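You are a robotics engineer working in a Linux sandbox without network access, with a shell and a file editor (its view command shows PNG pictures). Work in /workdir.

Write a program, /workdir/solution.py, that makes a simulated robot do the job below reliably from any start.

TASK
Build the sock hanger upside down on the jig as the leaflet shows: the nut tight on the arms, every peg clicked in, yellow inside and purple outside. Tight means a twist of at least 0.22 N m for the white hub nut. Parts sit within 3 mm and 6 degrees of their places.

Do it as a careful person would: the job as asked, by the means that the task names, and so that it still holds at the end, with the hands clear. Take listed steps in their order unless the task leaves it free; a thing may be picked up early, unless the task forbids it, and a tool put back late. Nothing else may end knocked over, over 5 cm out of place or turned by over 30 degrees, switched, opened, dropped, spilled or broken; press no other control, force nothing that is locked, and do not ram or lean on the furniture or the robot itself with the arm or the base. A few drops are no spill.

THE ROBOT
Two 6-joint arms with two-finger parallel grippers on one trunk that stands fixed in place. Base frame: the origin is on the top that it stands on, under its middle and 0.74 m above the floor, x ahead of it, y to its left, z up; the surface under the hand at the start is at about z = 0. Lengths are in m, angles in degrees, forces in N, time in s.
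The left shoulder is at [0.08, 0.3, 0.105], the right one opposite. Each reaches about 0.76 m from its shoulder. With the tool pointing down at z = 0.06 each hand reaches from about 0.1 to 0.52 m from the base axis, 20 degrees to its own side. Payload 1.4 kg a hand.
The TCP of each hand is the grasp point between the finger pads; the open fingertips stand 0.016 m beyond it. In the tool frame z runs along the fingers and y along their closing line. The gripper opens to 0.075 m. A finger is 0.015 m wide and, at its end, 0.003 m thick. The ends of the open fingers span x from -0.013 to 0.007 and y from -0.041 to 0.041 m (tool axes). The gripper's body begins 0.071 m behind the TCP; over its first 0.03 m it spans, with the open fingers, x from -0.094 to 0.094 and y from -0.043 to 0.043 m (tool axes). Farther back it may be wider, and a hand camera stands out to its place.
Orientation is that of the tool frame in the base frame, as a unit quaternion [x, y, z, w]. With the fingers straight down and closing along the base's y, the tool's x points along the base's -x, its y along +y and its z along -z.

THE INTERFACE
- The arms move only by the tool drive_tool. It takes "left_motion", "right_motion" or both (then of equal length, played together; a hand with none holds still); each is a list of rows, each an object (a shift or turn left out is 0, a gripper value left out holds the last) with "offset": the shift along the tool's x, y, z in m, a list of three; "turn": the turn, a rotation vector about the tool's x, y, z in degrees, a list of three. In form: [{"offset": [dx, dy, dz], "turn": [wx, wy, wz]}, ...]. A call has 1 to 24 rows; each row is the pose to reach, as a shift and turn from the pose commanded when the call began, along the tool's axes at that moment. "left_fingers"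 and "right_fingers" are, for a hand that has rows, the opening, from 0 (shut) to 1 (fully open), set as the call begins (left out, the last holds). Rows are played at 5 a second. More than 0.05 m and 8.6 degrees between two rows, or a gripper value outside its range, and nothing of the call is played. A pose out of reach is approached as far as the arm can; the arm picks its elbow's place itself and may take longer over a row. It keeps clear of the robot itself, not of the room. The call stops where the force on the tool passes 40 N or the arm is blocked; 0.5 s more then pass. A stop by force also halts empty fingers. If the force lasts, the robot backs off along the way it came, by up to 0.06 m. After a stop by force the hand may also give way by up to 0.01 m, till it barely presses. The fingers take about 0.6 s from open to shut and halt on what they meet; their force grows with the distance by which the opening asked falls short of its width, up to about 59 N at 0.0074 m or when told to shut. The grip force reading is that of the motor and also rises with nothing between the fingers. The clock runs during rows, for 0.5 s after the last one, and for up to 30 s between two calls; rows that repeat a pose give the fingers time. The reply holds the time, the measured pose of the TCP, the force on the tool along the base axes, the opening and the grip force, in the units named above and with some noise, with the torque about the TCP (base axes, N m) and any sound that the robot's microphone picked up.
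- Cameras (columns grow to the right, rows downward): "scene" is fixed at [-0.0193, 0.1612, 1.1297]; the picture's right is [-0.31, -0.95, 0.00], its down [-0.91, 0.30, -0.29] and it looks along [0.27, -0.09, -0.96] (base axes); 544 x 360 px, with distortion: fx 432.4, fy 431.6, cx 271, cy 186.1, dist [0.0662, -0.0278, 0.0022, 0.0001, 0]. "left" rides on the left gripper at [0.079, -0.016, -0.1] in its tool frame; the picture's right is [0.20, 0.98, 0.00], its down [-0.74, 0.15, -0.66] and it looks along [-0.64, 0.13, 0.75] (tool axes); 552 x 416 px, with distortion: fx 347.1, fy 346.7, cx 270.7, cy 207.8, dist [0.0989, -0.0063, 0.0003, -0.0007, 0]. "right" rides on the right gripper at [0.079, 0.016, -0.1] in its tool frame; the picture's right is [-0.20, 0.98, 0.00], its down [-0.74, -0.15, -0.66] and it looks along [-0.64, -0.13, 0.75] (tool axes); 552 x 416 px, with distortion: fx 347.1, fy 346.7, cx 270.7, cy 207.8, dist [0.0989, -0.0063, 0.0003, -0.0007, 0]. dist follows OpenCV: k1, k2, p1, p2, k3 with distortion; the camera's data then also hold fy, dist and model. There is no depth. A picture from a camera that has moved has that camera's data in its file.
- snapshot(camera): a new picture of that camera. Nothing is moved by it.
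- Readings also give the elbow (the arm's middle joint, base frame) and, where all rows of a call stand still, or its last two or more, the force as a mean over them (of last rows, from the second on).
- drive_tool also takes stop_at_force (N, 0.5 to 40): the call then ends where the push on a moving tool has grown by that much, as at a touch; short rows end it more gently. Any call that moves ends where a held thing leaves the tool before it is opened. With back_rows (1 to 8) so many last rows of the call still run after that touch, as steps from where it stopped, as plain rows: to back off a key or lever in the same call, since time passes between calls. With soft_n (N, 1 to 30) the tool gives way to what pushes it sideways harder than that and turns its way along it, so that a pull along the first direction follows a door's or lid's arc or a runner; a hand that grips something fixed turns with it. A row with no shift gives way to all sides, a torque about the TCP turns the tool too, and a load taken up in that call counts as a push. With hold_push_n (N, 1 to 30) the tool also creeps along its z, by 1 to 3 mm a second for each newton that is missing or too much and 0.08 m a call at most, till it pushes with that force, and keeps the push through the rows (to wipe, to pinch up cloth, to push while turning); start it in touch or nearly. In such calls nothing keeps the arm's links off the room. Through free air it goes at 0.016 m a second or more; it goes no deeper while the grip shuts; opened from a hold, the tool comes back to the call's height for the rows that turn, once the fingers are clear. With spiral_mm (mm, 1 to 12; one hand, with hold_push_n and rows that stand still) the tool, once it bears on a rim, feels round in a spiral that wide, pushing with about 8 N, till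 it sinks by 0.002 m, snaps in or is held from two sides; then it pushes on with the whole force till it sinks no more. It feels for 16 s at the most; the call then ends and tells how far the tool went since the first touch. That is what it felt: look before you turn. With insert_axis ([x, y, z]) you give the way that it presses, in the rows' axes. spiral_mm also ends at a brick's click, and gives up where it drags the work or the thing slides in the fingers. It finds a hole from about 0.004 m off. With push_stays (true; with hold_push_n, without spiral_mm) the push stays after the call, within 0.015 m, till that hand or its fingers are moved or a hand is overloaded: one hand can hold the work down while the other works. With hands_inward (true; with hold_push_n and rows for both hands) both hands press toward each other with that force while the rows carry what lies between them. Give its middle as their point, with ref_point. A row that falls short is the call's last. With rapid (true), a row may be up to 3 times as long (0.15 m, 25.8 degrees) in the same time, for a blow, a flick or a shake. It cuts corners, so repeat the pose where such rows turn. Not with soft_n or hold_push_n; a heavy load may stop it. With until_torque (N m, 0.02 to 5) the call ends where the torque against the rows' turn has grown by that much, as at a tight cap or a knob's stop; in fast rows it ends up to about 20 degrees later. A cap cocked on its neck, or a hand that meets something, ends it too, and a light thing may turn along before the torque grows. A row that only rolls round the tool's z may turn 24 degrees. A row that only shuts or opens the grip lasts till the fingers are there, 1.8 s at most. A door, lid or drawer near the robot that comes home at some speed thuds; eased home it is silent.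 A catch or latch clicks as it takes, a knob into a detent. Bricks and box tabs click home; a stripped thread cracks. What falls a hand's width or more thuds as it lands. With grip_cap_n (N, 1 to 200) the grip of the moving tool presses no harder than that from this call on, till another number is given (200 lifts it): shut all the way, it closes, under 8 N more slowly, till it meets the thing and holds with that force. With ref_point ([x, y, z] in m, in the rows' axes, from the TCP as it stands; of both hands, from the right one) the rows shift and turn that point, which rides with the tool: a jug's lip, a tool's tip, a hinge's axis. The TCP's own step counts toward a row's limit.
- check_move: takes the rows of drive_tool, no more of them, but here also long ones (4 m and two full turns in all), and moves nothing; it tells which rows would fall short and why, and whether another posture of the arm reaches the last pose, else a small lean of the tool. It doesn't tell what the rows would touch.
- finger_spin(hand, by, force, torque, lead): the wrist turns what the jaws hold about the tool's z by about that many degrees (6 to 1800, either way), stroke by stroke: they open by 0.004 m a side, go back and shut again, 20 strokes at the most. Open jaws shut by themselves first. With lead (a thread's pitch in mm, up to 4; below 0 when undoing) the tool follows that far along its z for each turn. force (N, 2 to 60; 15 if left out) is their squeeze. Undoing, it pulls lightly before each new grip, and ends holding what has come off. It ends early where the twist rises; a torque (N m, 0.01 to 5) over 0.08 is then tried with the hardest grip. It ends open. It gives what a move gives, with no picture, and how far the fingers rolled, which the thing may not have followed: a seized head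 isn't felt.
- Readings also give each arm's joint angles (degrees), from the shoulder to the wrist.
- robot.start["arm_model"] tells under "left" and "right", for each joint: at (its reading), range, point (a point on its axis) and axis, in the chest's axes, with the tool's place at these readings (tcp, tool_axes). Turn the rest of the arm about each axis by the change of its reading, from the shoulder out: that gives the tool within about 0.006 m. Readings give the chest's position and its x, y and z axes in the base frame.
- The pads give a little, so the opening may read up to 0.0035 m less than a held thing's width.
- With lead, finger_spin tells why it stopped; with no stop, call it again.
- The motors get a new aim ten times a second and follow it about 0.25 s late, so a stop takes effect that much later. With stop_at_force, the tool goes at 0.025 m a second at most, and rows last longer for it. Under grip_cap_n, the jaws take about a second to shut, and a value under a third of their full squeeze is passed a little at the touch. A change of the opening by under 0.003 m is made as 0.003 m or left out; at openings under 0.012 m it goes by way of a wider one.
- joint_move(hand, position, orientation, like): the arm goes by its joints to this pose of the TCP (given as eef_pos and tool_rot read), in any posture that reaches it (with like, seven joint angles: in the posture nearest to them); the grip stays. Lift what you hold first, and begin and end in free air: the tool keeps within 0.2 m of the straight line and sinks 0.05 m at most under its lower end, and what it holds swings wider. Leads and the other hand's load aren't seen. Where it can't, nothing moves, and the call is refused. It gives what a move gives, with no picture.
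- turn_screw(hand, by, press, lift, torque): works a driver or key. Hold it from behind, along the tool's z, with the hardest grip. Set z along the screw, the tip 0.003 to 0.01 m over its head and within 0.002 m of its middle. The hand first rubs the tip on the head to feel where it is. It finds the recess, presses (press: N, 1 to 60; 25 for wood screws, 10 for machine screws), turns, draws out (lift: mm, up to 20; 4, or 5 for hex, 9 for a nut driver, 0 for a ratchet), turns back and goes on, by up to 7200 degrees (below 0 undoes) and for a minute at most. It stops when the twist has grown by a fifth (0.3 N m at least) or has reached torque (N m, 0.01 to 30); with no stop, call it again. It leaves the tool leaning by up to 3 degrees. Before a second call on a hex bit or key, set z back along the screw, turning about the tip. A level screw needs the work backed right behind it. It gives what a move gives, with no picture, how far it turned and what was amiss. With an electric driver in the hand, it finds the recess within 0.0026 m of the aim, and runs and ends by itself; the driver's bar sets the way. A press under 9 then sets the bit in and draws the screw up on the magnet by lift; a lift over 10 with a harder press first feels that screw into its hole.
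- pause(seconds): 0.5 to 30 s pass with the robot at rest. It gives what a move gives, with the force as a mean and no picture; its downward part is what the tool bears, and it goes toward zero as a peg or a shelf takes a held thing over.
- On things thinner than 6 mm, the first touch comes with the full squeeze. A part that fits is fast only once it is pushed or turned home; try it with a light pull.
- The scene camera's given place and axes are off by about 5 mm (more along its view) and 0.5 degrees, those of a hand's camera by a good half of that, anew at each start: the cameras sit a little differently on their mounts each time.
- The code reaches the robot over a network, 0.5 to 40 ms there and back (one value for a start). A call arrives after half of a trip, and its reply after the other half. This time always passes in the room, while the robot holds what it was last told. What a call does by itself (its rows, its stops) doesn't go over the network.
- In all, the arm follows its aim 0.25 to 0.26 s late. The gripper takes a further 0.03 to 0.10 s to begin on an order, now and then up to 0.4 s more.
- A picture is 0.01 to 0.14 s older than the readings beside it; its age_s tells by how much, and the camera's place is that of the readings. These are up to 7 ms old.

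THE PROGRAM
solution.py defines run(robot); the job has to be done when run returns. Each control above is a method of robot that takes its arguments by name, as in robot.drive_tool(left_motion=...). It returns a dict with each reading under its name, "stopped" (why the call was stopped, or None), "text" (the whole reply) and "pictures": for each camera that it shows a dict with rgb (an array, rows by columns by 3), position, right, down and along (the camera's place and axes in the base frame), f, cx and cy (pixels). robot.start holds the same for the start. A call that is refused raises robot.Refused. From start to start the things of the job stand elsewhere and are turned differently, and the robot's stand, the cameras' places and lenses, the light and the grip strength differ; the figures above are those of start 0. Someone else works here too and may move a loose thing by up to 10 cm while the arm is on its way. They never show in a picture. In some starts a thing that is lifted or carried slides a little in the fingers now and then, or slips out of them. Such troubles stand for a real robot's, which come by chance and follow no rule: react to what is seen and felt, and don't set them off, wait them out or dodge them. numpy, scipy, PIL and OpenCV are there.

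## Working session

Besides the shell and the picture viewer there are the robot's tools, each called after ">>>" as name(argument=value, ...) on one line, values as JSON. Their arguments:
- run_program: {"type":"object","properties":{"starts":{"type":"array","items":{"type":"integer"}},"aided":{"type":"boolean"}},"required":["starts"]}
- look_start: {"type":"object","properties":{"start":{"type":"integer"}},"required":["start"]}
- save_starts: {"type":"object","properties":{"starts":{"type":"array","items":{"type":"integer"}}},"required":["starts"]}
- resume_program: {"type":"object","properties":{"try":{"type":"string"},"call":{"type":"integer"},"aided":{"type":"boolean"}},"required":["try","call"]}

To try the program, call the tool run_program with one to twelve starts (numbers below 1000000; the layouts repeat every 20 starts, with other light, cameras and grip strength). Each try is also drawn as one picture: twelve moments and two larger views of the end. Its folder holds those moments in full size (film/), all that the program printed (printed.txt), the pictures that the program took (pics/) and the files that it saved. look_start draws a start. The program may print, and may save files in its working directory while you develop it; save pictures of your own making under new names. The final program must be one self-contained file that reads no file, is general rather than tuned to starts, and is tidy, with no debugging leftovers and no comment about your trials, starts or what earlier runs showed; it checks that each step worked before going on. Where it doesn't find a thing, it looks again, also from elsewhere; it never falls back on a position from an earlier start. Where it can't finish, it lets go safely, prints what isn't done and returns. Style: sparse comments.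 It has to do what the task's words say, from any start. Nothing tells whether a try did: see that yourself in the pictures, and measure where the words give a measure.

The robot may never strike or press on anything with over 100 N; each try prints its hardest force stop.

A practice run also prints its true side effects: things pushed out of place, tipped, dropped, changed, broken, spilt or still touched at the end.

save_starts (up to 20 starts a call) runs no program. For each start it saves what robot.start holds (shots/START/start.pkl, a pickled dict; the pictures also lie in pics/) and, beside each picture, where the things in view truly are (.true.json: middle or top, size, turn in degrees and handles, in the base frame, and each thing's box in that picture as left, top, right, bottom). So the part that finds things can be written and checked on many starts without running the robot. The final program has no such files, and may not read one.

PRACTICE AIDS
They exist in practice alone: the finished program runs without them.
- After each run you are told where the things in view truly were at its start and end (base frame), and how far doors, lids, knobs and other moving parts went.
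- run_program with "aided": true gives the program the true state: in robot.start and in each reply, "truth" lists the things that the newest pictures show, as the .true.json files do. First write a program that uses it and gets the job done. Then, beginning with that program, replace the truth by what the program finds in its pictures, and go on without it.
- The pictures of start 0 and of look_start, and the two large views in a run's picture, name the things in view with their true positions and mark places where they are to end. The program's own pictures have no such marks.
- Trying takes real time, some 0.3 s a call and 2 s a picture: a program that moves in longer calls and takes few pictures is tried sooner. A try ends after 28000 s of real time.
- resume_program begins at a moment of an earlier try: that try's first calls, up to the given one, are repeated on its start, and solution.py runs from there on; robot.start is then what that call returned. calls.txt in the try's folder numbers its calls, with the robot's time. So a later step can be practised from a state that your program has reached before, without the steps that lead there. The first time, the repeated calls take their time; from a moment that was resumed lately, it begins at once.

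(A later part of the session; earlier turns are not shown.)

>>> run_program(starts=[160,161,164,166,168,171])

```text
start 160: the program ran to its end; ended at 1726 s after 1111 calls; force stops 2, the hardest at 40 N; side effects: none; picture: runs/047_start160/film.png
truly, at the start (base frame, m): hanger hub middle [0.376, -0.387, 0.029], turned 163.0 degrees; hanger arm middle [0.1, 0.109, 0.008], turned 26.0 degrees; hanger arm middle [0.329, 0.235, 0.008], turned 178.0 degrees; hanger arm middle [0.3, 0.304, 0.008], turned -22.0 degrees; hanger arm middle [0.316, 0.483, 0.008], turned 88.0 degrees; hanger arm middle [0.494, 0.342, 0.008], turned -86.0 degrees; hanger arm middle [0.172, 0.302, 0.008], turned 54.0 degrees; yellow hanger peg middle [0.227, -0.19, 0.037], turned -90.0 degrees; yellow hanger peg middle [0.275, -0.24, 0.037], turned -90.0 degrees; yellow hanger peg middle [0.227, -0.29, 0.037], turned -90.0 degrees; yellow hanger peg middle [0.275, -0.34, 0.037], turned -90.0 degrees; yellow hanger peg middle [0.323, -0.24, 0.037], turned -90.0 degrees; yellow hanger peg middle [0.323, -0.29, 0.037], turned -90.0 degrees; purple hanger peg middle [0.227, -0.24, 0.037], turned -90.0 degrees; purple hanger peg middle [0.227, -0.34, 0.037], turned -90.0 degrees; purple hanger peg middle [0.275, -0.19, 0.037], turned -90.0 degrees
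truly, at the end (base frame, m): hanger hub middle [0.34, 0.049, 0.062], turned -90.0 degrees; hanger arm middle [0.34, 0.126, 0.078], turned 90.0 degrees; hanger arm middle [0.273, 0.088, 0.078], turned 150.0 degrees; hanger arm middle [0.34, -0.027, 0.078], turned -90.0 degrees; hanger arm middle [0.407, 0.011, 0.078], turned -30.0 degrees; hanger arm middle [0.273, 0.011, 0.078], turned -150.0 degrees; hanger arm middle [0.407, 0.088, 0.078], turned 30.0 degrees; white hub nut middle [0.34, 0.049, 0.096], turned 104.0 degrees; yellow hanger peg middle [0.34, 0.129, 0.106], turned -90.0 degrees; yellow hanger peg middle [0.271, 0.01, 0.106], turned -150.0 degrees; yellow hanger peg middle [0.27, 0.089, 0.106], turned -30.0 degrees; yellow hanger peg middle [0.409, 0.01, 0.106], turned -30.0 degrees; yellow hanger peg middle [0.41, 0.09, 0.107], turned -150.0 degrees; yellow hanger peg middle [0.34, -0.03, 0.106], turned -89.0 degrees; purple hanger peg middle [0.45, 0.113, 0.106], turned 31.0 degrees; purple hanger peg middle [0.449, -0.014, 0.106], turned -29.0 degrees
The sock hanger is built, true to 1.1 mm.

start 161: the program ran to its end; ended at 1801 s after 1182 calls; force stops 0; side effects: none; picture: runs/047_start161/film.png
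truly, at the start (base frame, m): hanger hub middle [0.573, 0.049, 0.03], turned -85.0 degrees; hanger arm middle [0.173, 0.436, 0.008], turned 9.0 degrees; hanger arm middle [0.568, 0.54, 0.008], turned -101.0 degrees; hanger arm middle [0.151, 0.611, 0.008], turned -166.0 degrees; hanger arm middle [0.44, 0.564, 0.008], turned 97.0 degrees; hanger arm middle [0.244, 0.705, 0.008], turned -20.0 degrees; hanger arm middle [0.363, 0.608, 0.008], turned -89.0 degrees; yellow hanger peg middle [0.277, 0.11, 0.037], turned -90.0 degrees; yellow hanger peg middle [0.325, 0.06, 0.037], turned -90.0 degrees; yellow hanger peg middle [0.277, 0.01, 0.037], turned -90.0 degrees; yellow hanger peg middle [0.325, -0.04, 0.037], turned -90.0 degrees; yellow hanger peg middle [0.373, 0.06, 0.037], turned -90.0 degrees; yellow hanger peg middle [0.373, 0.01, 0.037], turned -90.0 degrees; purple hanger peg middle [0.277, 0.06, 0.037], turned -90.0 degrees; purple hanger peg middle [0.325, 0.11, 0.037], turned -90.0 degrees; purple hanger peg middle [0.325, 0.01, 0.037], turned -90.0 degrees
truly, at the end (base frame, m): hanger hub middle [0.39, 0.35, 0.062], turned -90.0 degrees; hanger arm middle [0.457, 0.312, 0.078], turned -30.0 degrees; hanger arm middle [0.323, 0.312, 0.078], turned -150.0 degrees; hanger arm middle [0.39, 0.274, 0.078], turned -90.0 degrees; hanger arm middle [0.456, 0.389, 0.078], turned 30.0 degrees; hanger arm middle [0.39, 0.427, 0.078], turned 90.0 degrees; hanger arm middle [0.323, 0.389, 0.078], turned 150.0 degrees; white hub nut middle [0.39, 0.35, 0.096], turned 90.0 degrees; yellow hanger peg middle [0.321, 0.39, 0.106], turned -30.0 degrees; yellow hanger peg middle [0.39, 0.43, 0.106], turned -90.0 degrees; yellow hanger peg middle [0.459, 0.31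, 0.106], turned -31.0 degrees; yellow hanger peg middle [0.459, 0.39, 0.106], turned 29.0 degrees; yellow hanger peg middle [0.32, 0.31, 0.106], turned 30.0 degrees; yellow hanger peg middle [0.39, 0.27, 0.106], turned -90.0 degrees; purple hanger peg middle [0.28, 0.414, 0.106], turned -31.0 degrees; purple hanger peg middle [0.499, 0.287, 0.107], turned -27.0 degrees
The sock hanger is built, true to 0.6 mm.

start 164: the program ran to its end; ended at 1927 s after 1253 calls; force stops 0; side effects: none; picture: runs/047_start164/film.png
truly, at the start (base frame, m): hanger hub middle [0.434, -0.271, 0.041], turned -78.0 degrees; hanger arm middle [0.282, 0.274, 0.008], turned 119.0 degrees; hanger arm middle [0.25, 0.372, 0.008], turned -9.0 degrees; hanger arm middle [0.124, 0.215, 0.008], turned 90.0 degrees; hanger arm middle [0.506, 0.335, 0.008], turned -169.0 degrees; hanger arm middle [0.44, 0.242, 0.008], turned 1.0 degrees; hanger arm middle [0.381, 0.455, 0.008], turned 10.0 degrees; white hub nut middle [0.65, -0.242, 0.011], turned -3.0 degrees; yellow hanger peg middle [0.277, -0.19, 0.037], turned -90.0 degrees; yellow hanger peg middle [0.325, -0.24, 0.037], turned -90.0 degrees; yellow hanger peg middle [0.277, -0.29, 0.037], turned -90.0 degrees; yellow hanger peg middle [0.325, -0.34, 0.037], turned -90.0 degrees; yellow hanger peg middle [0.373, -0.24, 0.037], turned -90.0 degrees; yellow hanger peg middle [0.373, -0.29, 0.037], turned -90.0 degrees; purple hanger peg middle [0.277, -0.24, 0.037], turned -90.0 degrees; purple hanger peg middle [0.277, -0.34, 0.037], turned -90.0 degrees
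truly, at the end (base frame, m): hanger hub middle [0.39, 0.05, 0.062], turned -91.0 degrees; hanger arm middle [0.391, 0.127, 0.078], turned 90.0 degrees; hanger arm middle [0.457, 0.089, 0.078], turned 30.0 degrees; hanger arm middle [0.324, 0.012, 0.078], turned -150.0 degrees; hanger arm middle [0.324, 0.088, 0.078], turned 150.0 degrees; hanger arm middle [0.457, 0.011, 0.078], turned -30.0 degrees; hanger arm middle [0.389, -0.027, 0.078], turned -90.0 degrees; white hub nut middle [0.39, 0.05, 0.096], turned 12.0 degrees; yellow hanger peg middle [0.46, 0.09, 0.106], turned 29.0 degrees; yellow hanger peg middle [0.321, 0.011, 0.106], turned -149.0 degrees; yellow hanger peg middle [0.391, 0.13, 0.107], turned -90.0 degrees; yellow hanger peg middle [0.389, -0.03, 0.106], turned -89.0 degrees; yellow hanger peg middle [0.322, 0.09, 0.106], turned -30.0 degrees; yellow hanger peg middle [0.46, 0.01, 0.106], turned -30.0 degrees; purple hanger peg middle [0.391, 0.176, 0.106], turned -90.0 degrees; purple hanger peg middle [0.39, -0.077, 0.106], turned -89.0 degrees
The sock hanger is built, true to 1.5 mm.

start 166: the program ran to its end; ended at 2604 s after 1566 calls; force stops 0; side effects: none; picture: runs/047_start166/film.png
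truly, at the start (base frame, m): hanger hub middle [0.184, -0.183, 0.041], turned 32.0 degrees; hanger arm middle [0.276, 0.284, 0.008], turned 27.0 degrees; hanger arm middle [0.624, 0.404, 0.008], turned -35.0 degrees; hanger arm middle [0.328, 0.415, 0.008], turned 124.0 degrees; hanger arm middle [0.534, 0.553, 0.008], turned 26.0 degrees; hanger arm middle [0.678, 0.3, 0.008], turned -154.0 degrees; hanger arm middle [0.773, 0.269, 0.008], turned -128.0 degrees; white hub nut middle [0.213, -0.233, 0.011], turned -131.0 degrees; yellow hanger peg middle [0.203, 0.094, 0.037], turned -135.0 degrees; yellow hanger peg middle [0.202, 0.025, 0.037], turned -135.0 degrees; yellow hanger peg middle [0.132, 0.023, 0.037], turned -135.0 degrees; yellow hanger peg middle [0.131, -0.046, 0.037], turned -135.0 degrees; yellow hanger peg middle [0.235, -0.009, 0.037], turned -135.0 degrees; yellow hanger peg middle [0.2, -0.045, 0.037], turned -135.0 degrees; purple hanger peg middle [0.168, 0.059, 0.037], turned -135.0 degrees; purple hanger peg middle [0.097, -0.012, 0.037], turned -135.0 degrees
truly, at the end (base frame, m): hanger hub middle [0.453, 0.184, 0.062], turned -135.0 degrees; hanger arm middle [0.399, 0.13, 0.078], turned -135.0 degrees; hanger arm middle [0.527, 0.163, 0.078], turned -16.0 degrees; hanger arm middle [0.434, 0.258, 0.078], turned 105.0 degrees; hanger arm middle [0.507, 0.238, 0.078], turned 46.0 degrees; hanger arm middle [0.473, 0.109, 0.078], turned -75.0 degrees; hanger arm middle [0.379, 0.204, 0.078], turned 165.0 degrees; white hub nut middle [0.453, 0.184, 0.096], turned -88.0 degrees; yellow hanger peg middle [0.433, 0.261, 0.106], turned -75.0 degrees; yellow hanger peg middle [0.396, 0.128, 0.106], turned -135.0 degrees; yellow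 hanger peg middle [0.376, 0.205, 0.106], turned -15.0 degrees; yellow hanger peg middle [0.53, 0.162, 0.106], turned -16.0 degrees; yellow hanger peg middle [0.474, 0.106, 0.106], turned -74.0 degrees; yellow hanger peg middle [0.509, 0.24, 0.106], turned -134.0 degrees; purple hanger peg middle [0.364, 0.096, 0.106], turned -136.0 degrees; purple hanger peg middle [0.486, 0.062, 0.106], turned -76.0 degrees
The sock hanger is built, true to 1.4 mm.

start 168: the program ran to its end; ended at 964 s after 529 calls; force stops 0; side effects: none; picture: runs/047_start168/film.png
truly, at the start (base frame, m): hanger hub middle [0.26, -0.342, 0.041], turned -5.0 degrees; hanger arm middle [0.484, 0.574, 0.008], turned -49.0 degrees; hanger arm middle [0.437, 0.328, 0.008], turned -26.0 degrees; hanger arm middle [0.406, 0.432, 0.008], turned -48.0 degrees; hanger arm middle [0.178, 0.455, 0.008], turned -125.0 degrees; hanger arm middle [0.292, 0.435, 0.008], turned 79.0 degrees; white hub nut middle [0.169, -0.121, 0.011], turned 28.0 degrees; yellow hanger peg middle [0.277, -0.09, 0.037], turned -90.0 degrees; yellow hanger peg middle [0.325, -0.14, 0.037], turned -90.0 degrees; yellow hanger peg middle [0.277, -0.19, 0.037], turned -90.0 degrees; yellow hanger peg middle [0.325, -0.24, 0.037], turned -90.0 degrees; yellow hanger peg middle [0.373, -0.14, 0.037], turned -90.0 degrees; yellow hanger peg middle [0.373, -0.19, 0.037], turned -90.0 degrees; purple hanger peg middle [0.277, -0.14, 0.037], turned -90.0 degrees; purple hanger peg middle [0.277, -0.24, 0.037], turned -90.0 degrees; purple hanger peg middle [0.325, -0.09, 0.037], turned -90.0 degrees
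truly, at the end (base frame, m): hanger hub middle [0.25, -0.324, 0.049], turned -5.0 degrees; hanger arm middle [0.484, 0.574, 0.008], turned -49.0 degrees; hanger arm middle [0.437, 0.328, 0.008], turned -26.0 degrees; hanger arm middle [0.406, 0.432, 0.008], turned -48.0 degrees; hanger arm middle [0.292, 0.435, 0.008], turned 79.0 degrees; hanger arm middle [0.219, 0.314, 0.008], turned -7.0 degrees; white hub nut middle [0.169, -0.121, 0.011], turned 28.0 degrees; yellow hanger peg middle [0.277, -0.09, 0.037], turned -90.0 degrees; yellow hanger peg middle [0.325, -0.14, 0.037], turned -90.0 degrees; yellow hanger peg middle [0.277, -0.19, 0.037], turned -90.0 degrees; yellow hanger peg middle [0.325, -0.24, 0.037], turned -90.0 degrees; yellow hanger peg middle [0.373, -0.14, 0.037], turned -90.0 degrees; yellow hanger peg middle [0.373, -0.19, 0.037], turned -90.0 degrees; purple hanger peg middle [0.277, -0.14, 0.037], turned -90.0 degrees; purple hanger peg middle [0.277, -0.24, 0.037], turned -90.0 degrees; purple hanger peg middle [0.325, -0.09, 0.037], turned -90.0 degrees
Stopped: the hub was not found.
Not done: 1 x hub not mounted, 1 x nut not mounted, 6 x arm not mounted, 6 x yellow peg not mounted, 6 x purple peg not mounted, 1 x nut not tight.

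start 171: the program ran to its end; ended at 1947 s after 1213 calls; force stops 0; side effects: none; picture: runs/047_start171/film.png
truly, at the start (base frame, m): hanger hub middle [0.056, -0.141, 0.041], turned -1.0 degrees; hanger arm middle [0.256, 0.187, 0.008], turned -116.0 degrees; hanger arm middle [0.361, 0.185, 0.008], turned 87.0 degrees; hanger arm middle [0.353, 0.367, 0.008], turned -81.0 degrees; hanger arm middle [0.48, 0.199, 0.008], turned -75.0 degrees; hanger arm middle [0.147, 0.094, 0.008], turned 142.0 degrees; hanger arm middle [0.626, 0.227, 0.008], turned 53.0 degrees; white hub nut middle [0.491, -0.416, 0.011], turned 95.0 degrees; yellow hanger peg middle [0.277, -0.29, 0.037], turned -90.0 degrees; yellow hanger peg middle [0.325, -0.34, 0.037], turned -90.0 degrees; yellow hanger peg middle [0.277, -0.39, 0.037], turned -90.0 degrees; yellow hanger peg middle [0.325, -0.44, 0.037], turned -90.0 degrees; yellow hanger peg middle [0.373, -0.34, 0.037], turned -90.0 degrees; yellow hanger peg middle [0.373, -0.39, 0.037], turned -90.0 degrees; purple hanger peg middle [0.277, -0.34, 0.037], turned -90.0 degrees; purple hanger peg middle [0.277, -0.44, 0.037], turned -90.0 degrees
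truly, at the end (base frame, m): hanger hub middle [0.39, -0.05, 0.062], turned -90.0 degrees; hanger arm middle [0.323, -0.088, 0.078], turned -150.0 degrees; hanger arm middle [0.323, -0.011, 0.078], turned 150.0 degrees; hanger arm middle [0.39, 0.027, 0.078], turned 89.0 degrees; hanger arm middle [0.39, -0.127, 0.078], turned -90.0 degrees; hanger arm middle [0.457, -0.088, 0.078], turned -30.0 degrees; hanger arm middle [0.456, -0.012, 0.078], turned 30.0 degrees; white hub nut middle [0.39, -0.05, 0.096], turned 141.0 degrees; yellow hanger peg middle [0.39, -0.13, 0.106], turned -90.0 degrees; yellow hanger peg middle [0.39, 0.03, 0.106], turned -90.0 degrees; yellow hanger peg middle [0.32, -0.089, 0.107], turned 31.0 degrees; yellow hanger peg middle [0.459, -0.01, 0.106], turned 30.0 degrees; yellow hanger peg middle [0.459, -0.09, 0.106], turned -29.0 degrees; yellow hanger peg middle [0.32, -0.01, 0.106], turned -29.0 degrees; purple hanger peg middle [0.28, 0.013, 0.106], turned -31.0 degrees; purple hanger peg middle [0.499, 0.013, 0.106], turned 29.0 degrees
The sock hanger is built, true to 1.3 mm.
```

```bash
cd /workdir; cat dev/tl.py dev/pv.py dev/rp.py; ls runs/047_start168/pics | wc -l
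```

```text
import sys,json,glob,os,numpy as np
d=sorted(glob.glob(f'/workdir/runs/*_start{sys.argv[1]}'))[-1] if ':' not in sys.argv[1] else '/workdir/runs/%s_start%s'%tuple(sys.argv[1].split(':'))
a,b=int(sys.argv[2]),int(sys.argv[3])
L=[l.split() for l in open(d+'/calls.txt')]
t0=0;out=''
P=sorted((f for f in glob.glob(d+'/pics/*.json') if '/000_' not in f),key=lambda f:int(os.path.basename(f).split('_')[0]))
PIC=dict(zip([int(l[0]) for l in L if l[3]=='snapshot'],P))
def tcp(f,side):
    j=json.load(open(f)); C=np.eye(4); C[:3,:3]=np.array([j['right'],j['down'],j['along']]).T; C[:3,3]=j['position']
    s=1 if side=='left' else -1
    M=np.eye(4); M[:3,:3]=np.array([[.2*s,.98,0],[-.74,.15*s,-.66],[-.64,.13*s,.75]]).T; M[:3,3]=(.079,-.016*s,-.1)
    return C@np.linalg.inv(M)
for l in L:
    n,t,name=int(l[0]),float(l[1]),l[3]
    if a<=n<=b:
        if name=='snapshot':
            f=[PIC[n]]
            if f:
                side=f[0].split('_')[-1][:-5]; T=tcp(f[0],side)
                out+=f' [{n} {side[0]} %d,%d,%d]\n'%tuple(T[:3,3]*1000)
            else: out+=' S?'
        else: out+=(' %.1f'%(t-t0) if name=='drive_tool' else ' J' if t-t0<1.1 else ' J%.1f'%(t-t0))+' '.join(l[4:])
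    t0=t
print(out.replace('\n',''))
import sys,glob,os,numpy as np,cv2
d='/workdir/runs/%s_start%s'%tuple(sys.argv[1].split(':'))
L=[l.split() for l in open(d+'/calls.txt')]
P=sorted((f for f in glob.glob(d+'/pics/*.png') if '/000_' not in f),key=lambda f:int(os.path.basename(f).split('_')[0]))
PIC=dict(zip([int(l[0]) for l in L if l[3]=='snapshot'],P))
ns=[]
for a in sys.argv[2:]:
    if '-' in a: lo,hi=map(int,a.split('-')); ns+=[n for n in PIC if lo<=n<=hi]
    else: ns.append(int(a))
ims=[]
for n in ns:
    im=cv2.imread(PIC[n]); cv2.putText(im,str(n),(5,25),0,.8,(0,0,255),2); ims.append(im)
c=3 if len(ims)>4 or len(ims)==3 else 2
while len(ims)%c: ims.append(ims[0]*0)
cv2.imwrite('/workdir/v/a.png',np.vstack([np.hstack(ims[k:k+c]) for k in range(0,len(ims),c)]))
# replay the pictures of a tidy run through World
from off import *
np.set_printoptions(precision=3,suppress=True,linewidth=200)
def tidy(a):
    d=rundir(a); C=[l.split() for l in open(d+'/calls.txt')]
    P=sorted((f for f in glob.glob(d+'/pics/*.png') if '/000_' not in f),key=lambda f:int(os.path.basename(f).split('_')[0]))
    PIC=dict(zip([int(l[0]) for l in C if l[3]=='snapshot'],P)); PIC[-1]=d+'/pics/000_left.png'; PIC[0]=d+'/pics/000_right.png'
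    w=World(Belief()); r=pickle.load(open('/workdir/shots/0/start.pkl','rb')); H=[Hand(FakeRobot(r),w,s) for s in SIDE]; H[0].other,H[1].other=H[1],H[0]
    def view(n,opening):
        j=json.load(open(PIC[n][:-4]+'.json')); j['rgb']=cv2.imread(PIC[n])[...,::-1]; h=H['right' in PIC[n]]
        T=pose(Rotation.from_matrix(np.array([j['right'],j['down'],j['along']]).T).as_matrix(),j['position'])@inv(CAMERA_MOUNT[h.side])
        q=inverse(h.side,T)[0]; h.take(Posture(q,h.slack_at(q),opening)); return View(j,h)
    return w,H,PIC,view
if __name__=='__main__':
    w,H,PIC,view=tidy('034:120'); ns=sorted(PIC)
    views=[view(n,.075 if n<=0 else .004) for n in ns[:24]]
    w.survey(sorted(views,key=lambda v:v.hand.side)); print([str(t) for t in w.things if not t.known])
    for n in ns[24:]:
        if n>120: break
        w.update(view(n,.004 if n<116 else .03))
    print([str(t) for t in w.things if not t.known]); B=table_frame(0)@flat(.17,.07,0,-90); print(B[:3,3],w.block.known and (w.block.pose[:3,3],heading(w.block.pose[:3,0])))
    h=H[1]; view(126,.015); q0=h.posture.joints; loc=inv(shifted(h.pose,-.012*UP))@w.hub.pose; view(129,.015); q1=h.posture.joints
    for q in np.linspace(q0,q1,16):
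        T=h.links(q)[0]; p=apply(T@loc,HUB.shape.probes); print(T[:3,3],'%.3f'%p[:,2].min(),'block %.0f'%(1000*BLOCK.shape.distance(apply(inv(B),p)).min()),'pegs %.0f'%(1000*min(PEG.shape.distance(apply(inv(g.pose),p)).min() for g in w.pegs if g.known)))
294
```

View /workdir/runs/047_start168/film.png

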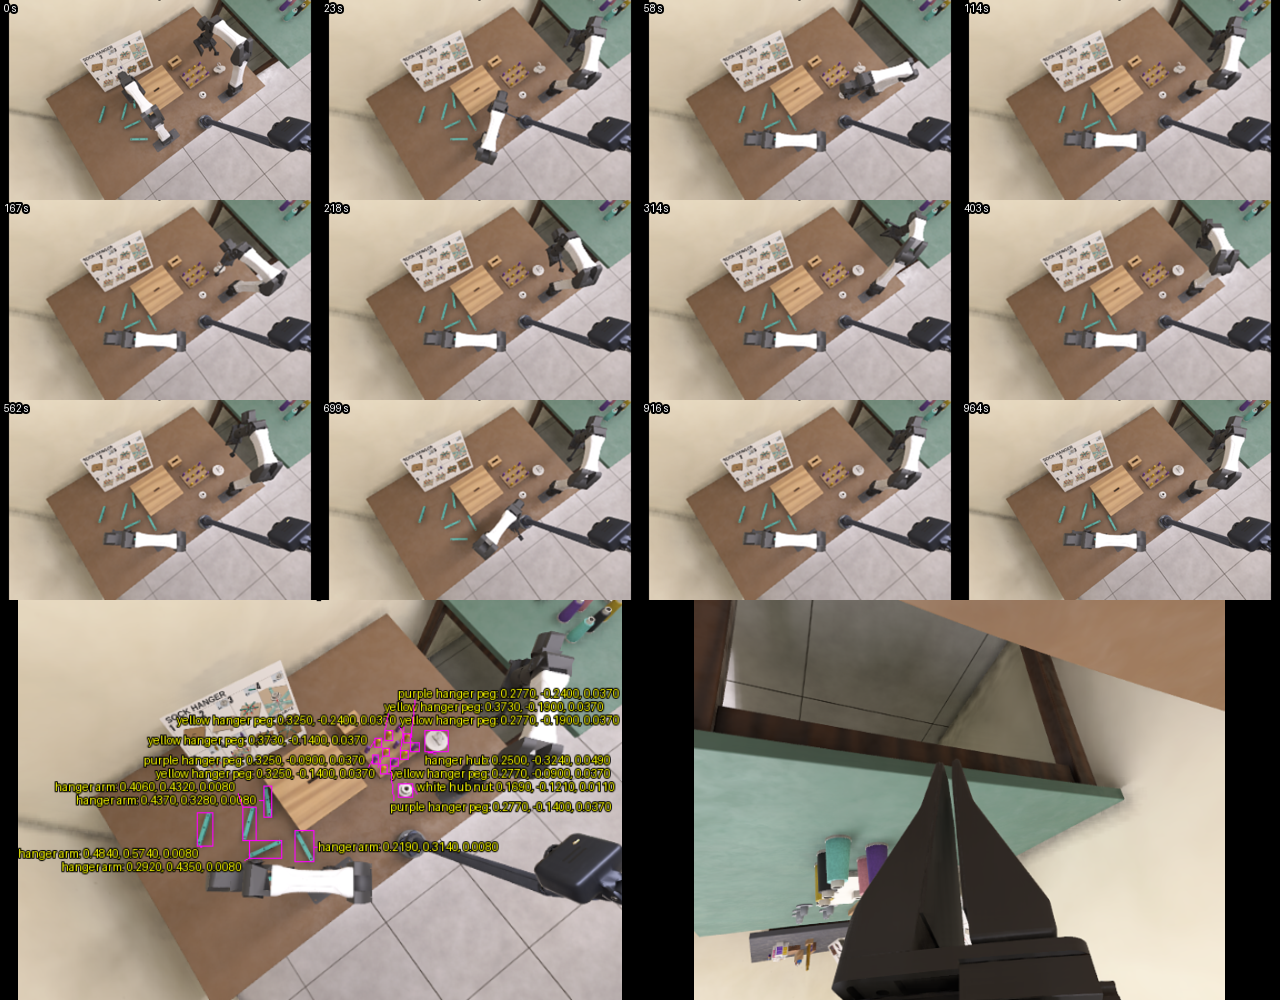

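```bash
cd /workdir; python3 dev/tl.py 047:168 100 190; awk '$2>150 && $2<235 && $4=="snapshot"{printf "%s@%s ",$1,$2}' runs/047_start168/calls.txt; python3 dev/pv.py 047:168 $(awk '$2>160 && $2<260 && $4=="snapshot"{print $1}' runs/047_start168/calls.txt | head -12)
```

```text
 J [101 r 384,-171,144] 3.7 J [104 r 367,-157,150] 3.1 J [107 r 322,-84,125] 5.6 1.1 J [111 r 341,-134,145] 4.1 J [114 r 247,-321,145] 1.1 6.9 4.9 J [119 r 267,-345,72] 2.9 [121 r 269,-344,59] 1.6 2.7 1.2 1.5 1.3 [127 r 271,-344,53] 6.1 1.3 4.4 J [132 r 431,-571,139] 2.3 J [135 r 481,-599,122] 3.6 J [138 r 208,-350,132] 4.9 J [141 r 213,-359,144] 5.8 J [144 r 290,-293,143] 9.0 0.9 J [148 r 268,-363,145] 3.0 J [151 r 187,-315,143] 3.6 J [154 r 228,-290,140] 4.2 J [157 r 186,-495,138] 3.8 J [160 r 257,-328,139] 6.3 J [163 r 268,-506,138] 3.8 J [166 r 243,-355,143] 6.9 J [169 r 237,-339,146] 4.7 J [172 r 233,-298,149] 5.5 J [175 r 241,-268,142] 4.6 J [178 r 224,-289,145] 3.5 J [181 r 249,-318,145] 3.9 J [184 r 215,-306,134] 4.9 J [187 r 274,-306,139] 5.5 J [190 r 284,-493,137]
104@152.1 107@155.9 111@163.3 114@168.1 119@181.7 121@184.6 127@192.9 132@205.4 135@208.4 138@212.7 141@218.3 144@224.8 
```

View /workdir/v/a.png

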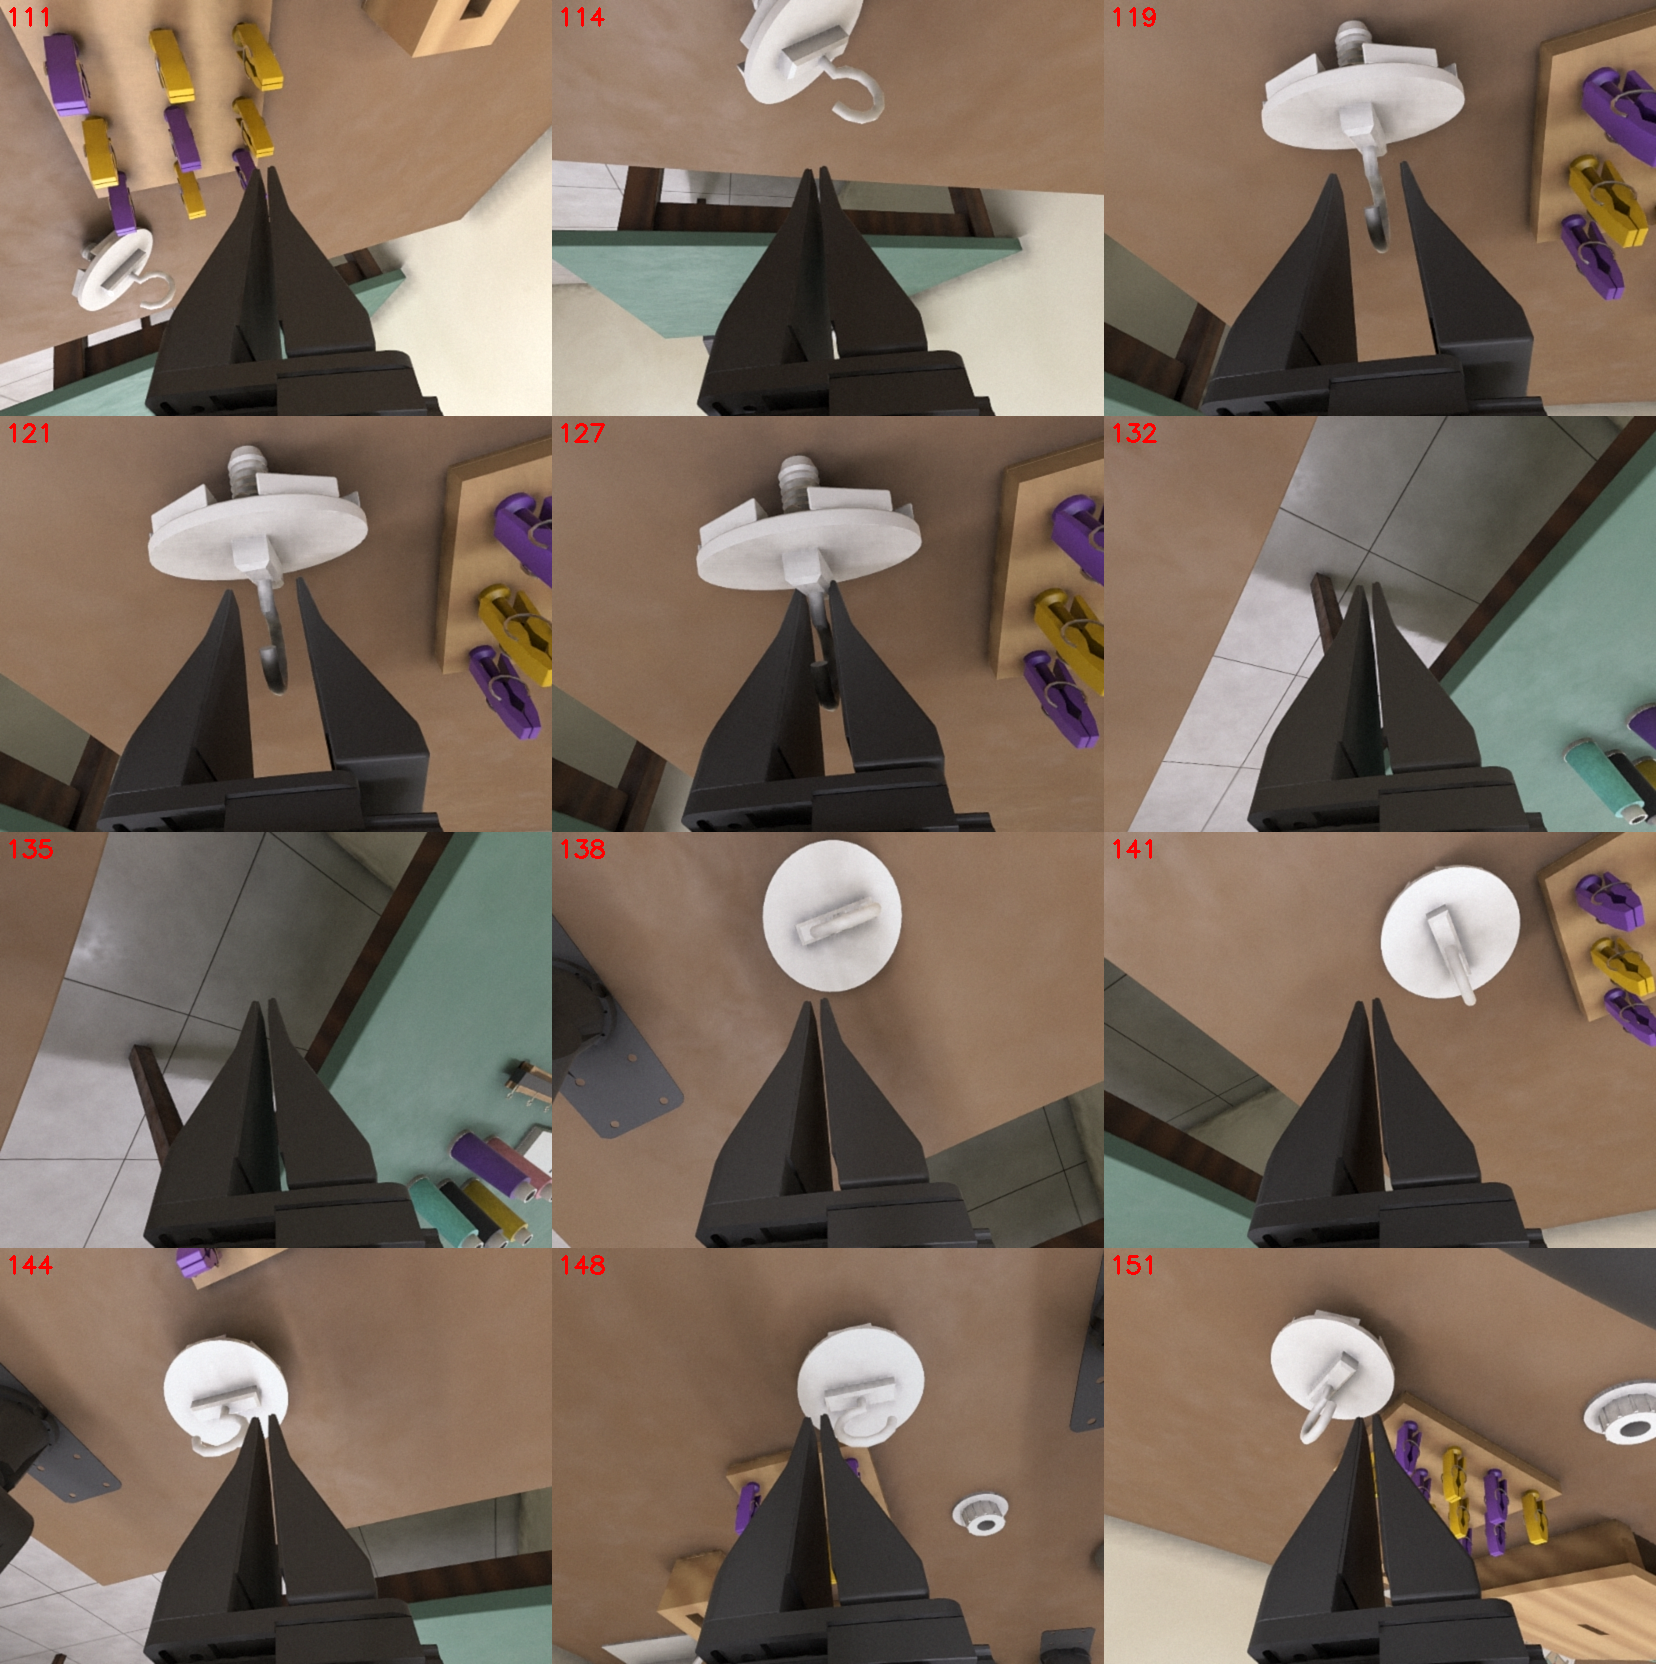

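```bash
cd /workdir; grep -n "class Patch" -A48 src/vision.py; grep -n "    def patch" -B22 -A12 src/world.py; sed -n 287,316p src/world.py; grep -n "def survey" -A62 src/world.py | grep -n "discover" ; grep -h "slipped" -B4 runs/033_start89/trace.txt | cut -c1-190 | head -8
```

```text
168:class Patch:
169-    """The part of a colour mask around a point, on which silhouettes are tried out."""
170-
171-    def __init__(self, view, mask, centre, radius, reach, hidden):
172-        self.view = view
173-        size = radius * view.pixels_per_metre(centre)
174-        self.scale = min(1.0, 40 / size)
175-        self.reach = math.ceil(reach * self.scale)
176-        half = math.ceil(1.5 * size * self.scale) + self.reach
177-        steps = np.arange(-half, half + 1) / self.scale
178-        uv = view.project(centre) + np.stack(np.meshgrid(steps, steps), -1)
179-        self.corner = uv[self.reach, self.reach]
180-        spots = view.ground(uv[1::3, 1::3], centre[2])
181-        clear = np.float32(~hidden(spots.reshape(-1, 3))).reshape(spots.shape[:2])
182-        inside, colour = view.lookup(view.inside, uv), view.lookup(mask, uv)
183-        self.clear = np.maximum(cv2.resize(clear, uv.shape[:2]), colour) * inside
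184-        self.votes = (2 * colour - 1) * self.clear
185-
186-    def match(self, marks, T):
187-        """Best shift of the marks: explained area, pose, share in sight and share in colour."""
188-        canvas = np.zeros(np.subtract(self.votes.shape, 2 * self.reach), np.float32)
189-        self.view.paint(canvas, marks, T, self.corner, self.scale)
190-        steps = np.linspace(-1, 1, 2 * self.reach + 1) ** 2
191-        area = canvas.sum() + 1e-6
192-        gains = cv2.matchTemplate(self.votes, canvas, cv2.TM_CCORR)
193-        x, y = cv2.minMaxLoc(gains - 0.03 * area * (steps + steps[:, None]))[3]
194-        clear = (self.clear[y:y + len(canvas), x:x + len(canvas)] * canvas).sum() + 1e-6
195-        centre = apply(T, marks.centre)
196-        uv = self.view.project(centre) + (np.array([x, y]) - self.reach) / self.scale
197-        moved = shifted(T, self.view.ground(uv, centre[2]) - centre)
198-        return gains[y, x] / self.scale ** 2, moved, clear / area, (1 + gains[y, x] / clear) / 2
326-        shape, eye = thing.kind.shape, apply(inv(T), view.camera[:3, 3])
327-        index, contour, lands = shape.outline(eye)
328-        points, tangents = shape.points[index], shape.tangents[index]
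329-        uv, ahead = view.project(apply(T, [points, points + tangents]))
330-        length = np.linalg.norm(ahead - uv, axis=1) * (points[:, 2] > thing.kind.fitted_above)
331-        use = np.flatnonzero(shape.rank[index] < length / (3 if thing.edge_colour else 5))
332-        use = use[~shape.blocks(eye, points[use])]
333-        total = max(len(use), 1)
334-        use = use[view.lookup(view.inside, uv[use])]
335-        use = use[~self.hidden(view, thing, apply(T, points[use]))]
336-        return Edges(points[use], tangents[use], lands[use], contour[use], shape.rim[index[use]],
337-                     len(use) / total)
338-
339-    def refine(self, view, thing, prior, cov, start, reach):
340-        for width in ([reach, 3] if reach > 5 else [reach]):
341-            edges = self.edges(view, thing, start)
342-            if len(edges.points) < 20:
343-                return None, edges.share
344-            fit = view.fit(edges, thing.edge_colour, prior, cov, start, width)
345-            start = fit.pose
346-        return fit, edges.share
347-
348:    def patch(self, view, thing, centre, reach, mask=None):
349-        mask = view.colours[thing.colour] if mask is None else mask
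350-        return Patch(view, mask, centre, thing.kind.marks.radius, reach,
351-                     functools.partial(self.hidden, view, thing))
352-
353-    def track(self, view, thing, least_share=0.25):
354-        """Update a thing from a view: True if it is there, False if not, None if unclear."""
355-        T, kind = thing.pose, thing.kind
356-        probes = kind.shape.probes[::7]
357-        uv = view.project(apply(T, probes))
358-        shown = view.lookup(view.inside, uv)
359-        far = np.linalg.norm(thing.centre - view.camera[:3, 3]) > 0.3 + 5 * kind.shape.radius
360-        if far or shown.mean() < 0.6 * least_share:
    def support(self, pts):
        """Height of the top under each point."""
        height = np.zeros(np.shape(pts)[:-1])
        for stand in (self.jig, self.block, self.tray):
            top = stand.kind.shape.high
            if stand.known:
                over = (abs(apply(inv(stand.pose), pts)) < top)[..., :2].all(-1)
                height = np.maximum(height, top[2] * over)
        return height[()]

    def on_table(self, spots):
        """Whether spots lie on the stretch of table that the robot and the things mark out."""
        back = inv(self.axes())
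        marks = apply(back, [0 * UP, *self.former_places, *(t.centre for t in self.present())])
        x, y, _ = apply(back, spots).T
        return (x > marks[0, 0] + 0.02) & (abs(y - y.clip(*np.sort(marks[:, 1])[[0, -1]])) < 0.02)

    def sunk(self, part):
        """How far a part has to be lifted to come free of what it stands in."""
        upright = part.kind in (HUB, PEG) and part.pose[2, 2] > 0.9
        if part.parent is self.hub:
            return 0.009 if part.kind is ARM else 0.014
        return -part.kind.shape.low[2] if upright else 0.0

    def off_hole(self, spot):
        holes = apply(self.tray.pose, np.divide(TRAY_HOLES, 1000))
        return np.linalg.norm((holes - spot)[:, :2], axis=1).min()

    def free_holes(self):
        pegs = [apply(inv(self.tray.pose), peg.centre) for peg in self.pegs if peg.known]
[204]    l 383.3 tcp [410.79 309.77 168.24] lag [4.35 1.95 3.46] F [-3.9, -2.2, -3.2] M [0.01, -0.06, 0.02] w 0.0109 59.4  
[205]    l 388.6 tcp [462.94 388.73 167.69] lag [1.2  2.2  3.35] F [-1.1, -0.9, -0.7] M [-0.01, 0.02, -0.03] w 0.0109 58.6  
[206]    l 393.9 tcp [455.48 415.48 148.36] lag [-0.1   0.58  0.83] F [-1.6, 0.0, -0.8] M [-0.04, -0.02, 0.02] w 0.0109 59.2  
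[207]    l 394.9 tcp [456.01 410.42 133.93] lag [ 47.95  12.97 -20.2 ] F [-1.0, 0.6, 1.1] M [-0.03, 0.02, -0.04] w 0 40 stopped in row 3 (left hand): the held thing left the tool; the comman
[207] SETBACK the hub slipped out ['install', 'set_down', 'hover', 'travel', 'play']
```

```bash
cd /workdir; python3 dev/tl.py 047:160 470 1010 | cut -c1-9000
```

```text
 1.1 5.1 J [473 l 335,42,113] 1.1 2.7 2.1 5.3 1.1 5.0 J [481 l 334,42,113] 1.0 2.7 2.3 6.2 1.1 4.9 J [489 l 333,42,114] 1.0 2.7 2.4 6.1 1.1 4.9 J [497 l 334,42,112] 1.1 2.7 2.1 6.1 1.1 5.0 J [505 l 335,41,112] 1.0 2.7 2.3 4.1 1.1 2.9 J [513 l 335,42,110] 1.1 2.7 1.5 0.9 1.0 0.9 0.9 0.9 0.9 0.9 1.1 1.0 J [527 l 334,42,111] 2.0 4.4 J 1.0 3.0 J [534 r 308,-289,78] 3.1 [536 r 314,-289,66] 1.7 2.8 0.9 1.5 [541 r 319,-290,49] 1.8 [543 r 319,-289,70] 3.3 J [546 r 337,-37,142] 1.3 [548 r 337,-37,134] 2.9 1.7 2.5 [552 r 338,-37,126] 1.3 1.1 1.2 1.1 2.0 [558 r 325,-36,144] 5.0 J [561 r 320,-261,79] 2.9 [563 r 321,-254,68] 1.7 2.7 0.9 1.3 [568 r 320,-245,52] 1.8 [570 r 320,-244,73] 3.9 J [573 r 408,81,144] 1.2 [575 r 412,78,141] 2.9 2.7 2.7 1.5 2.5 [581 r 409,80,130] 1.4 1.1 1.1 1.1 1.1 2.4 0.9 0.9 [590 r 412,78,132] 2.8 2.7 2.8 1.7 2.5 [596 r 412,81,128] 1.2 1.1 1.5 2.4 1.1 1.9 [603 r 399,75,143] 1.1 5.2 J [607 r 261,-337,80] 2.8 [609 r 264,-336,66] 1.6 2.8 1.1 1.5 [614 r 271,-336,50] 1.7 [616 r 271,-337,71] 4.0 J [619 r 409,-2,143] 1.3 [621 r 407,0,133] 2.9 1.7 2.5 [625 r 409,-1,127] 1.3 1.1 1.1 1.2 2.3 J J 0.9 1.9 [635 r 403,-11,145] 5.2 J 0.9 5.6 2.7 J [642 l 223,-185,92] 2.8 [644 l 225,-188,80] 1.7 2.7 0.9 1.5 [649 l 223,-196,64] 1.7 [651 l 224,-196,86] 4.1 J [654 l 339,129,150] 1.3 [656 l 340,129,141] 2.9 2.7 1.7 2.5 [661 l 338,127,132] 1.3 1.1 1.2 2.3 0.9 1.9 [668 l 339,138,153] 4.9 J 5.0 J [673 r 274,-256,83] 2.9 [675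 r 273,-251,70] 1.7 2.7 1.1 1.5 [680 r 273,-246,53] 1.8 [682 r 273,-247,73] 3.5 J [685 r 272,0,144] 1.4 [687 r 271,0,137] 2.9 2.7 2.7 2.7 1.7 2.6 [694 r 272,0,129] 1.3 1.1 1.1 1.1 2.3 1.1 2.0 [702 r 263,-6,149] 5.3 J 0.9 5.6 3.8 J [709 l 223,-274,90] 2.8 [711 l 221,-282,76] 1.6 2.7 1.1 1.5 [716 l 223,-295,64] 1.7 [718 l 223,-295,89] 6.9 5.3 5.3 5.4 1.3 J [725 l 264,85,149] 1.3 [727 l 262,83,141] 2.8 2.8 2.7 1.7 2.5 [733 l 263,83,133] 1.3 1.1 1.1 1.2 1.1 2.3 1.1 1.9 [742 l 244,91,150] 4.7 J 0.9 2.8 J [748 r 267,-288,84] 2.8 [750 r 269,-290,71] 1.6 2.7 1.1 1.5 [755 r 271,-290,53] 1.8 [757 r 271,-290,73] 2.5 J [760 r 226,-196,76] 1.3 [762 r 223,-196,68] 2.8 1.7 2.6 [766 r 223,-197,53] 1.0 1.9 [769 r 218,-200,82] 3.6 J 0.7 5.6 2.9 J [776 l 211,-182,90] 2.8 [778 l 217,-187,77] 1.6 2.7 0.9 1.5 [783 l 221,-195,63] 1.8 [785 l 222,-194,82] 3.5 J [788 l 446,-14,160] 1.6 [790 l 444,-15,140] 2.9 1.7 2.6 [794 l 445,-16,134] 1.2 1.1 1.2 1.2 2.3 1.1 1.9 [802 l 431,-10,151] 5.6 J 0.9 3.5 J [808 r 316,-192,84] 2.7 [810 r 317,-194,70] 1.5 2.8 1.1 1.5 [815 r 320,-193,52] 1.7 [817 r 320,-194,72] 2.3 J [820 r 339,-81,144] 1.2 J [823 r 338,-80,147] 1.2 [825 r 338,-82,141] 2.9 1.7 2.5 [829 r 338,-83,133] 1.3 1.1 1.1 1.1 2.4 1.1 1.9 [837 r 330,-81,155] 4.6 J 0.9 5.8 3.4 J [844 l 223,-230,91] 2.7 [846 l 221,-237,80] 1.5 2.7 1.1 1.5 [851 l 222,-245,65] 1.7 [853 l 223,-244,88] 5.8 0.9 J [857 l 444,108,161] 1.7 [859 l 444,109,140] 2.8 2.7 2.8 1.7 2.5 [865 l 444,108,133] 1.2 1.1 1.2 1.1 2.3 1.1 1.7 [873 l 431,98,150] 4.9 J 0.9 2.8 J [879 r 224,-336,87] 2.7 [881 r 224,-337,74] 1.6 2.7 1.1 1.5 [886 r 224,-337,56] 1.8 [888 r 225,-337,76] 2.1 J [891 r 271,-288,77] 1.2 [893 r 272,-290,71] 2.8 1.7 2.5 [897 r 272,-289,55] 1.0 1.9 [900 r 272,-289,84] 1.0 2.0 J [904 r 261,-290,79] 2.8 [906 r 264,-289,66] 1.6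 2.7 1.1 1.5 [911 r 271,-290,50] 1.8 [913 r 270,-290,70] 4.6 J [916 r 234,95,144] 1.2 [918 r 234,97,137] 2.9 1.7 2.5 [922 r 234,98,129] 1.2 1.2 1.1 2.3 1.1 1.9 [929 r 229,89,148] 3.9 J [932 r 275,-205,85] 2.8 [934 r 274,-201,74] 1.6 2.7 1.1 1.5 [939 r 274,-198,55] 1.8 [941 r 274,-199,76] 3.1 J [944 r 233,-25,147] 1.3 [946 r 232,-23,141] 2.9 2.8 1.7 2.5 [951 r 232,-23,133] 1.3 1.1 1.1 1.4 1.1 1.9 [958 r 226,-23,154] 1.5 J 0.9 3.6 J [964 r 276,-267,87] 1.0 5.6 J [968 r 265,-312,49] 2.8 [970 r 272,-315,41] 1.6 2.7 1.1 1.5 [975 r 284,-320,27] 1.3 [977 r 284,-321,39] 5.6 J [980 r 233,-200,77] 1.2 [982 r 232,-201,71] 2.8 2.7 2.7 2.7 1.8 2.5 [989 r 232,-201,55] 1.2 1.9 [992 r 233,-222,78] 3.4 J 0.7 5.6 2.1 J [999 l 221,-184,90] 2.8 [1001 l 222,-190,75] 1.6 2.7 1.1 1.5 [1006 l 221,-196,60] 1.8 [1008 l 222,-195,82] 5.9 0.7
```

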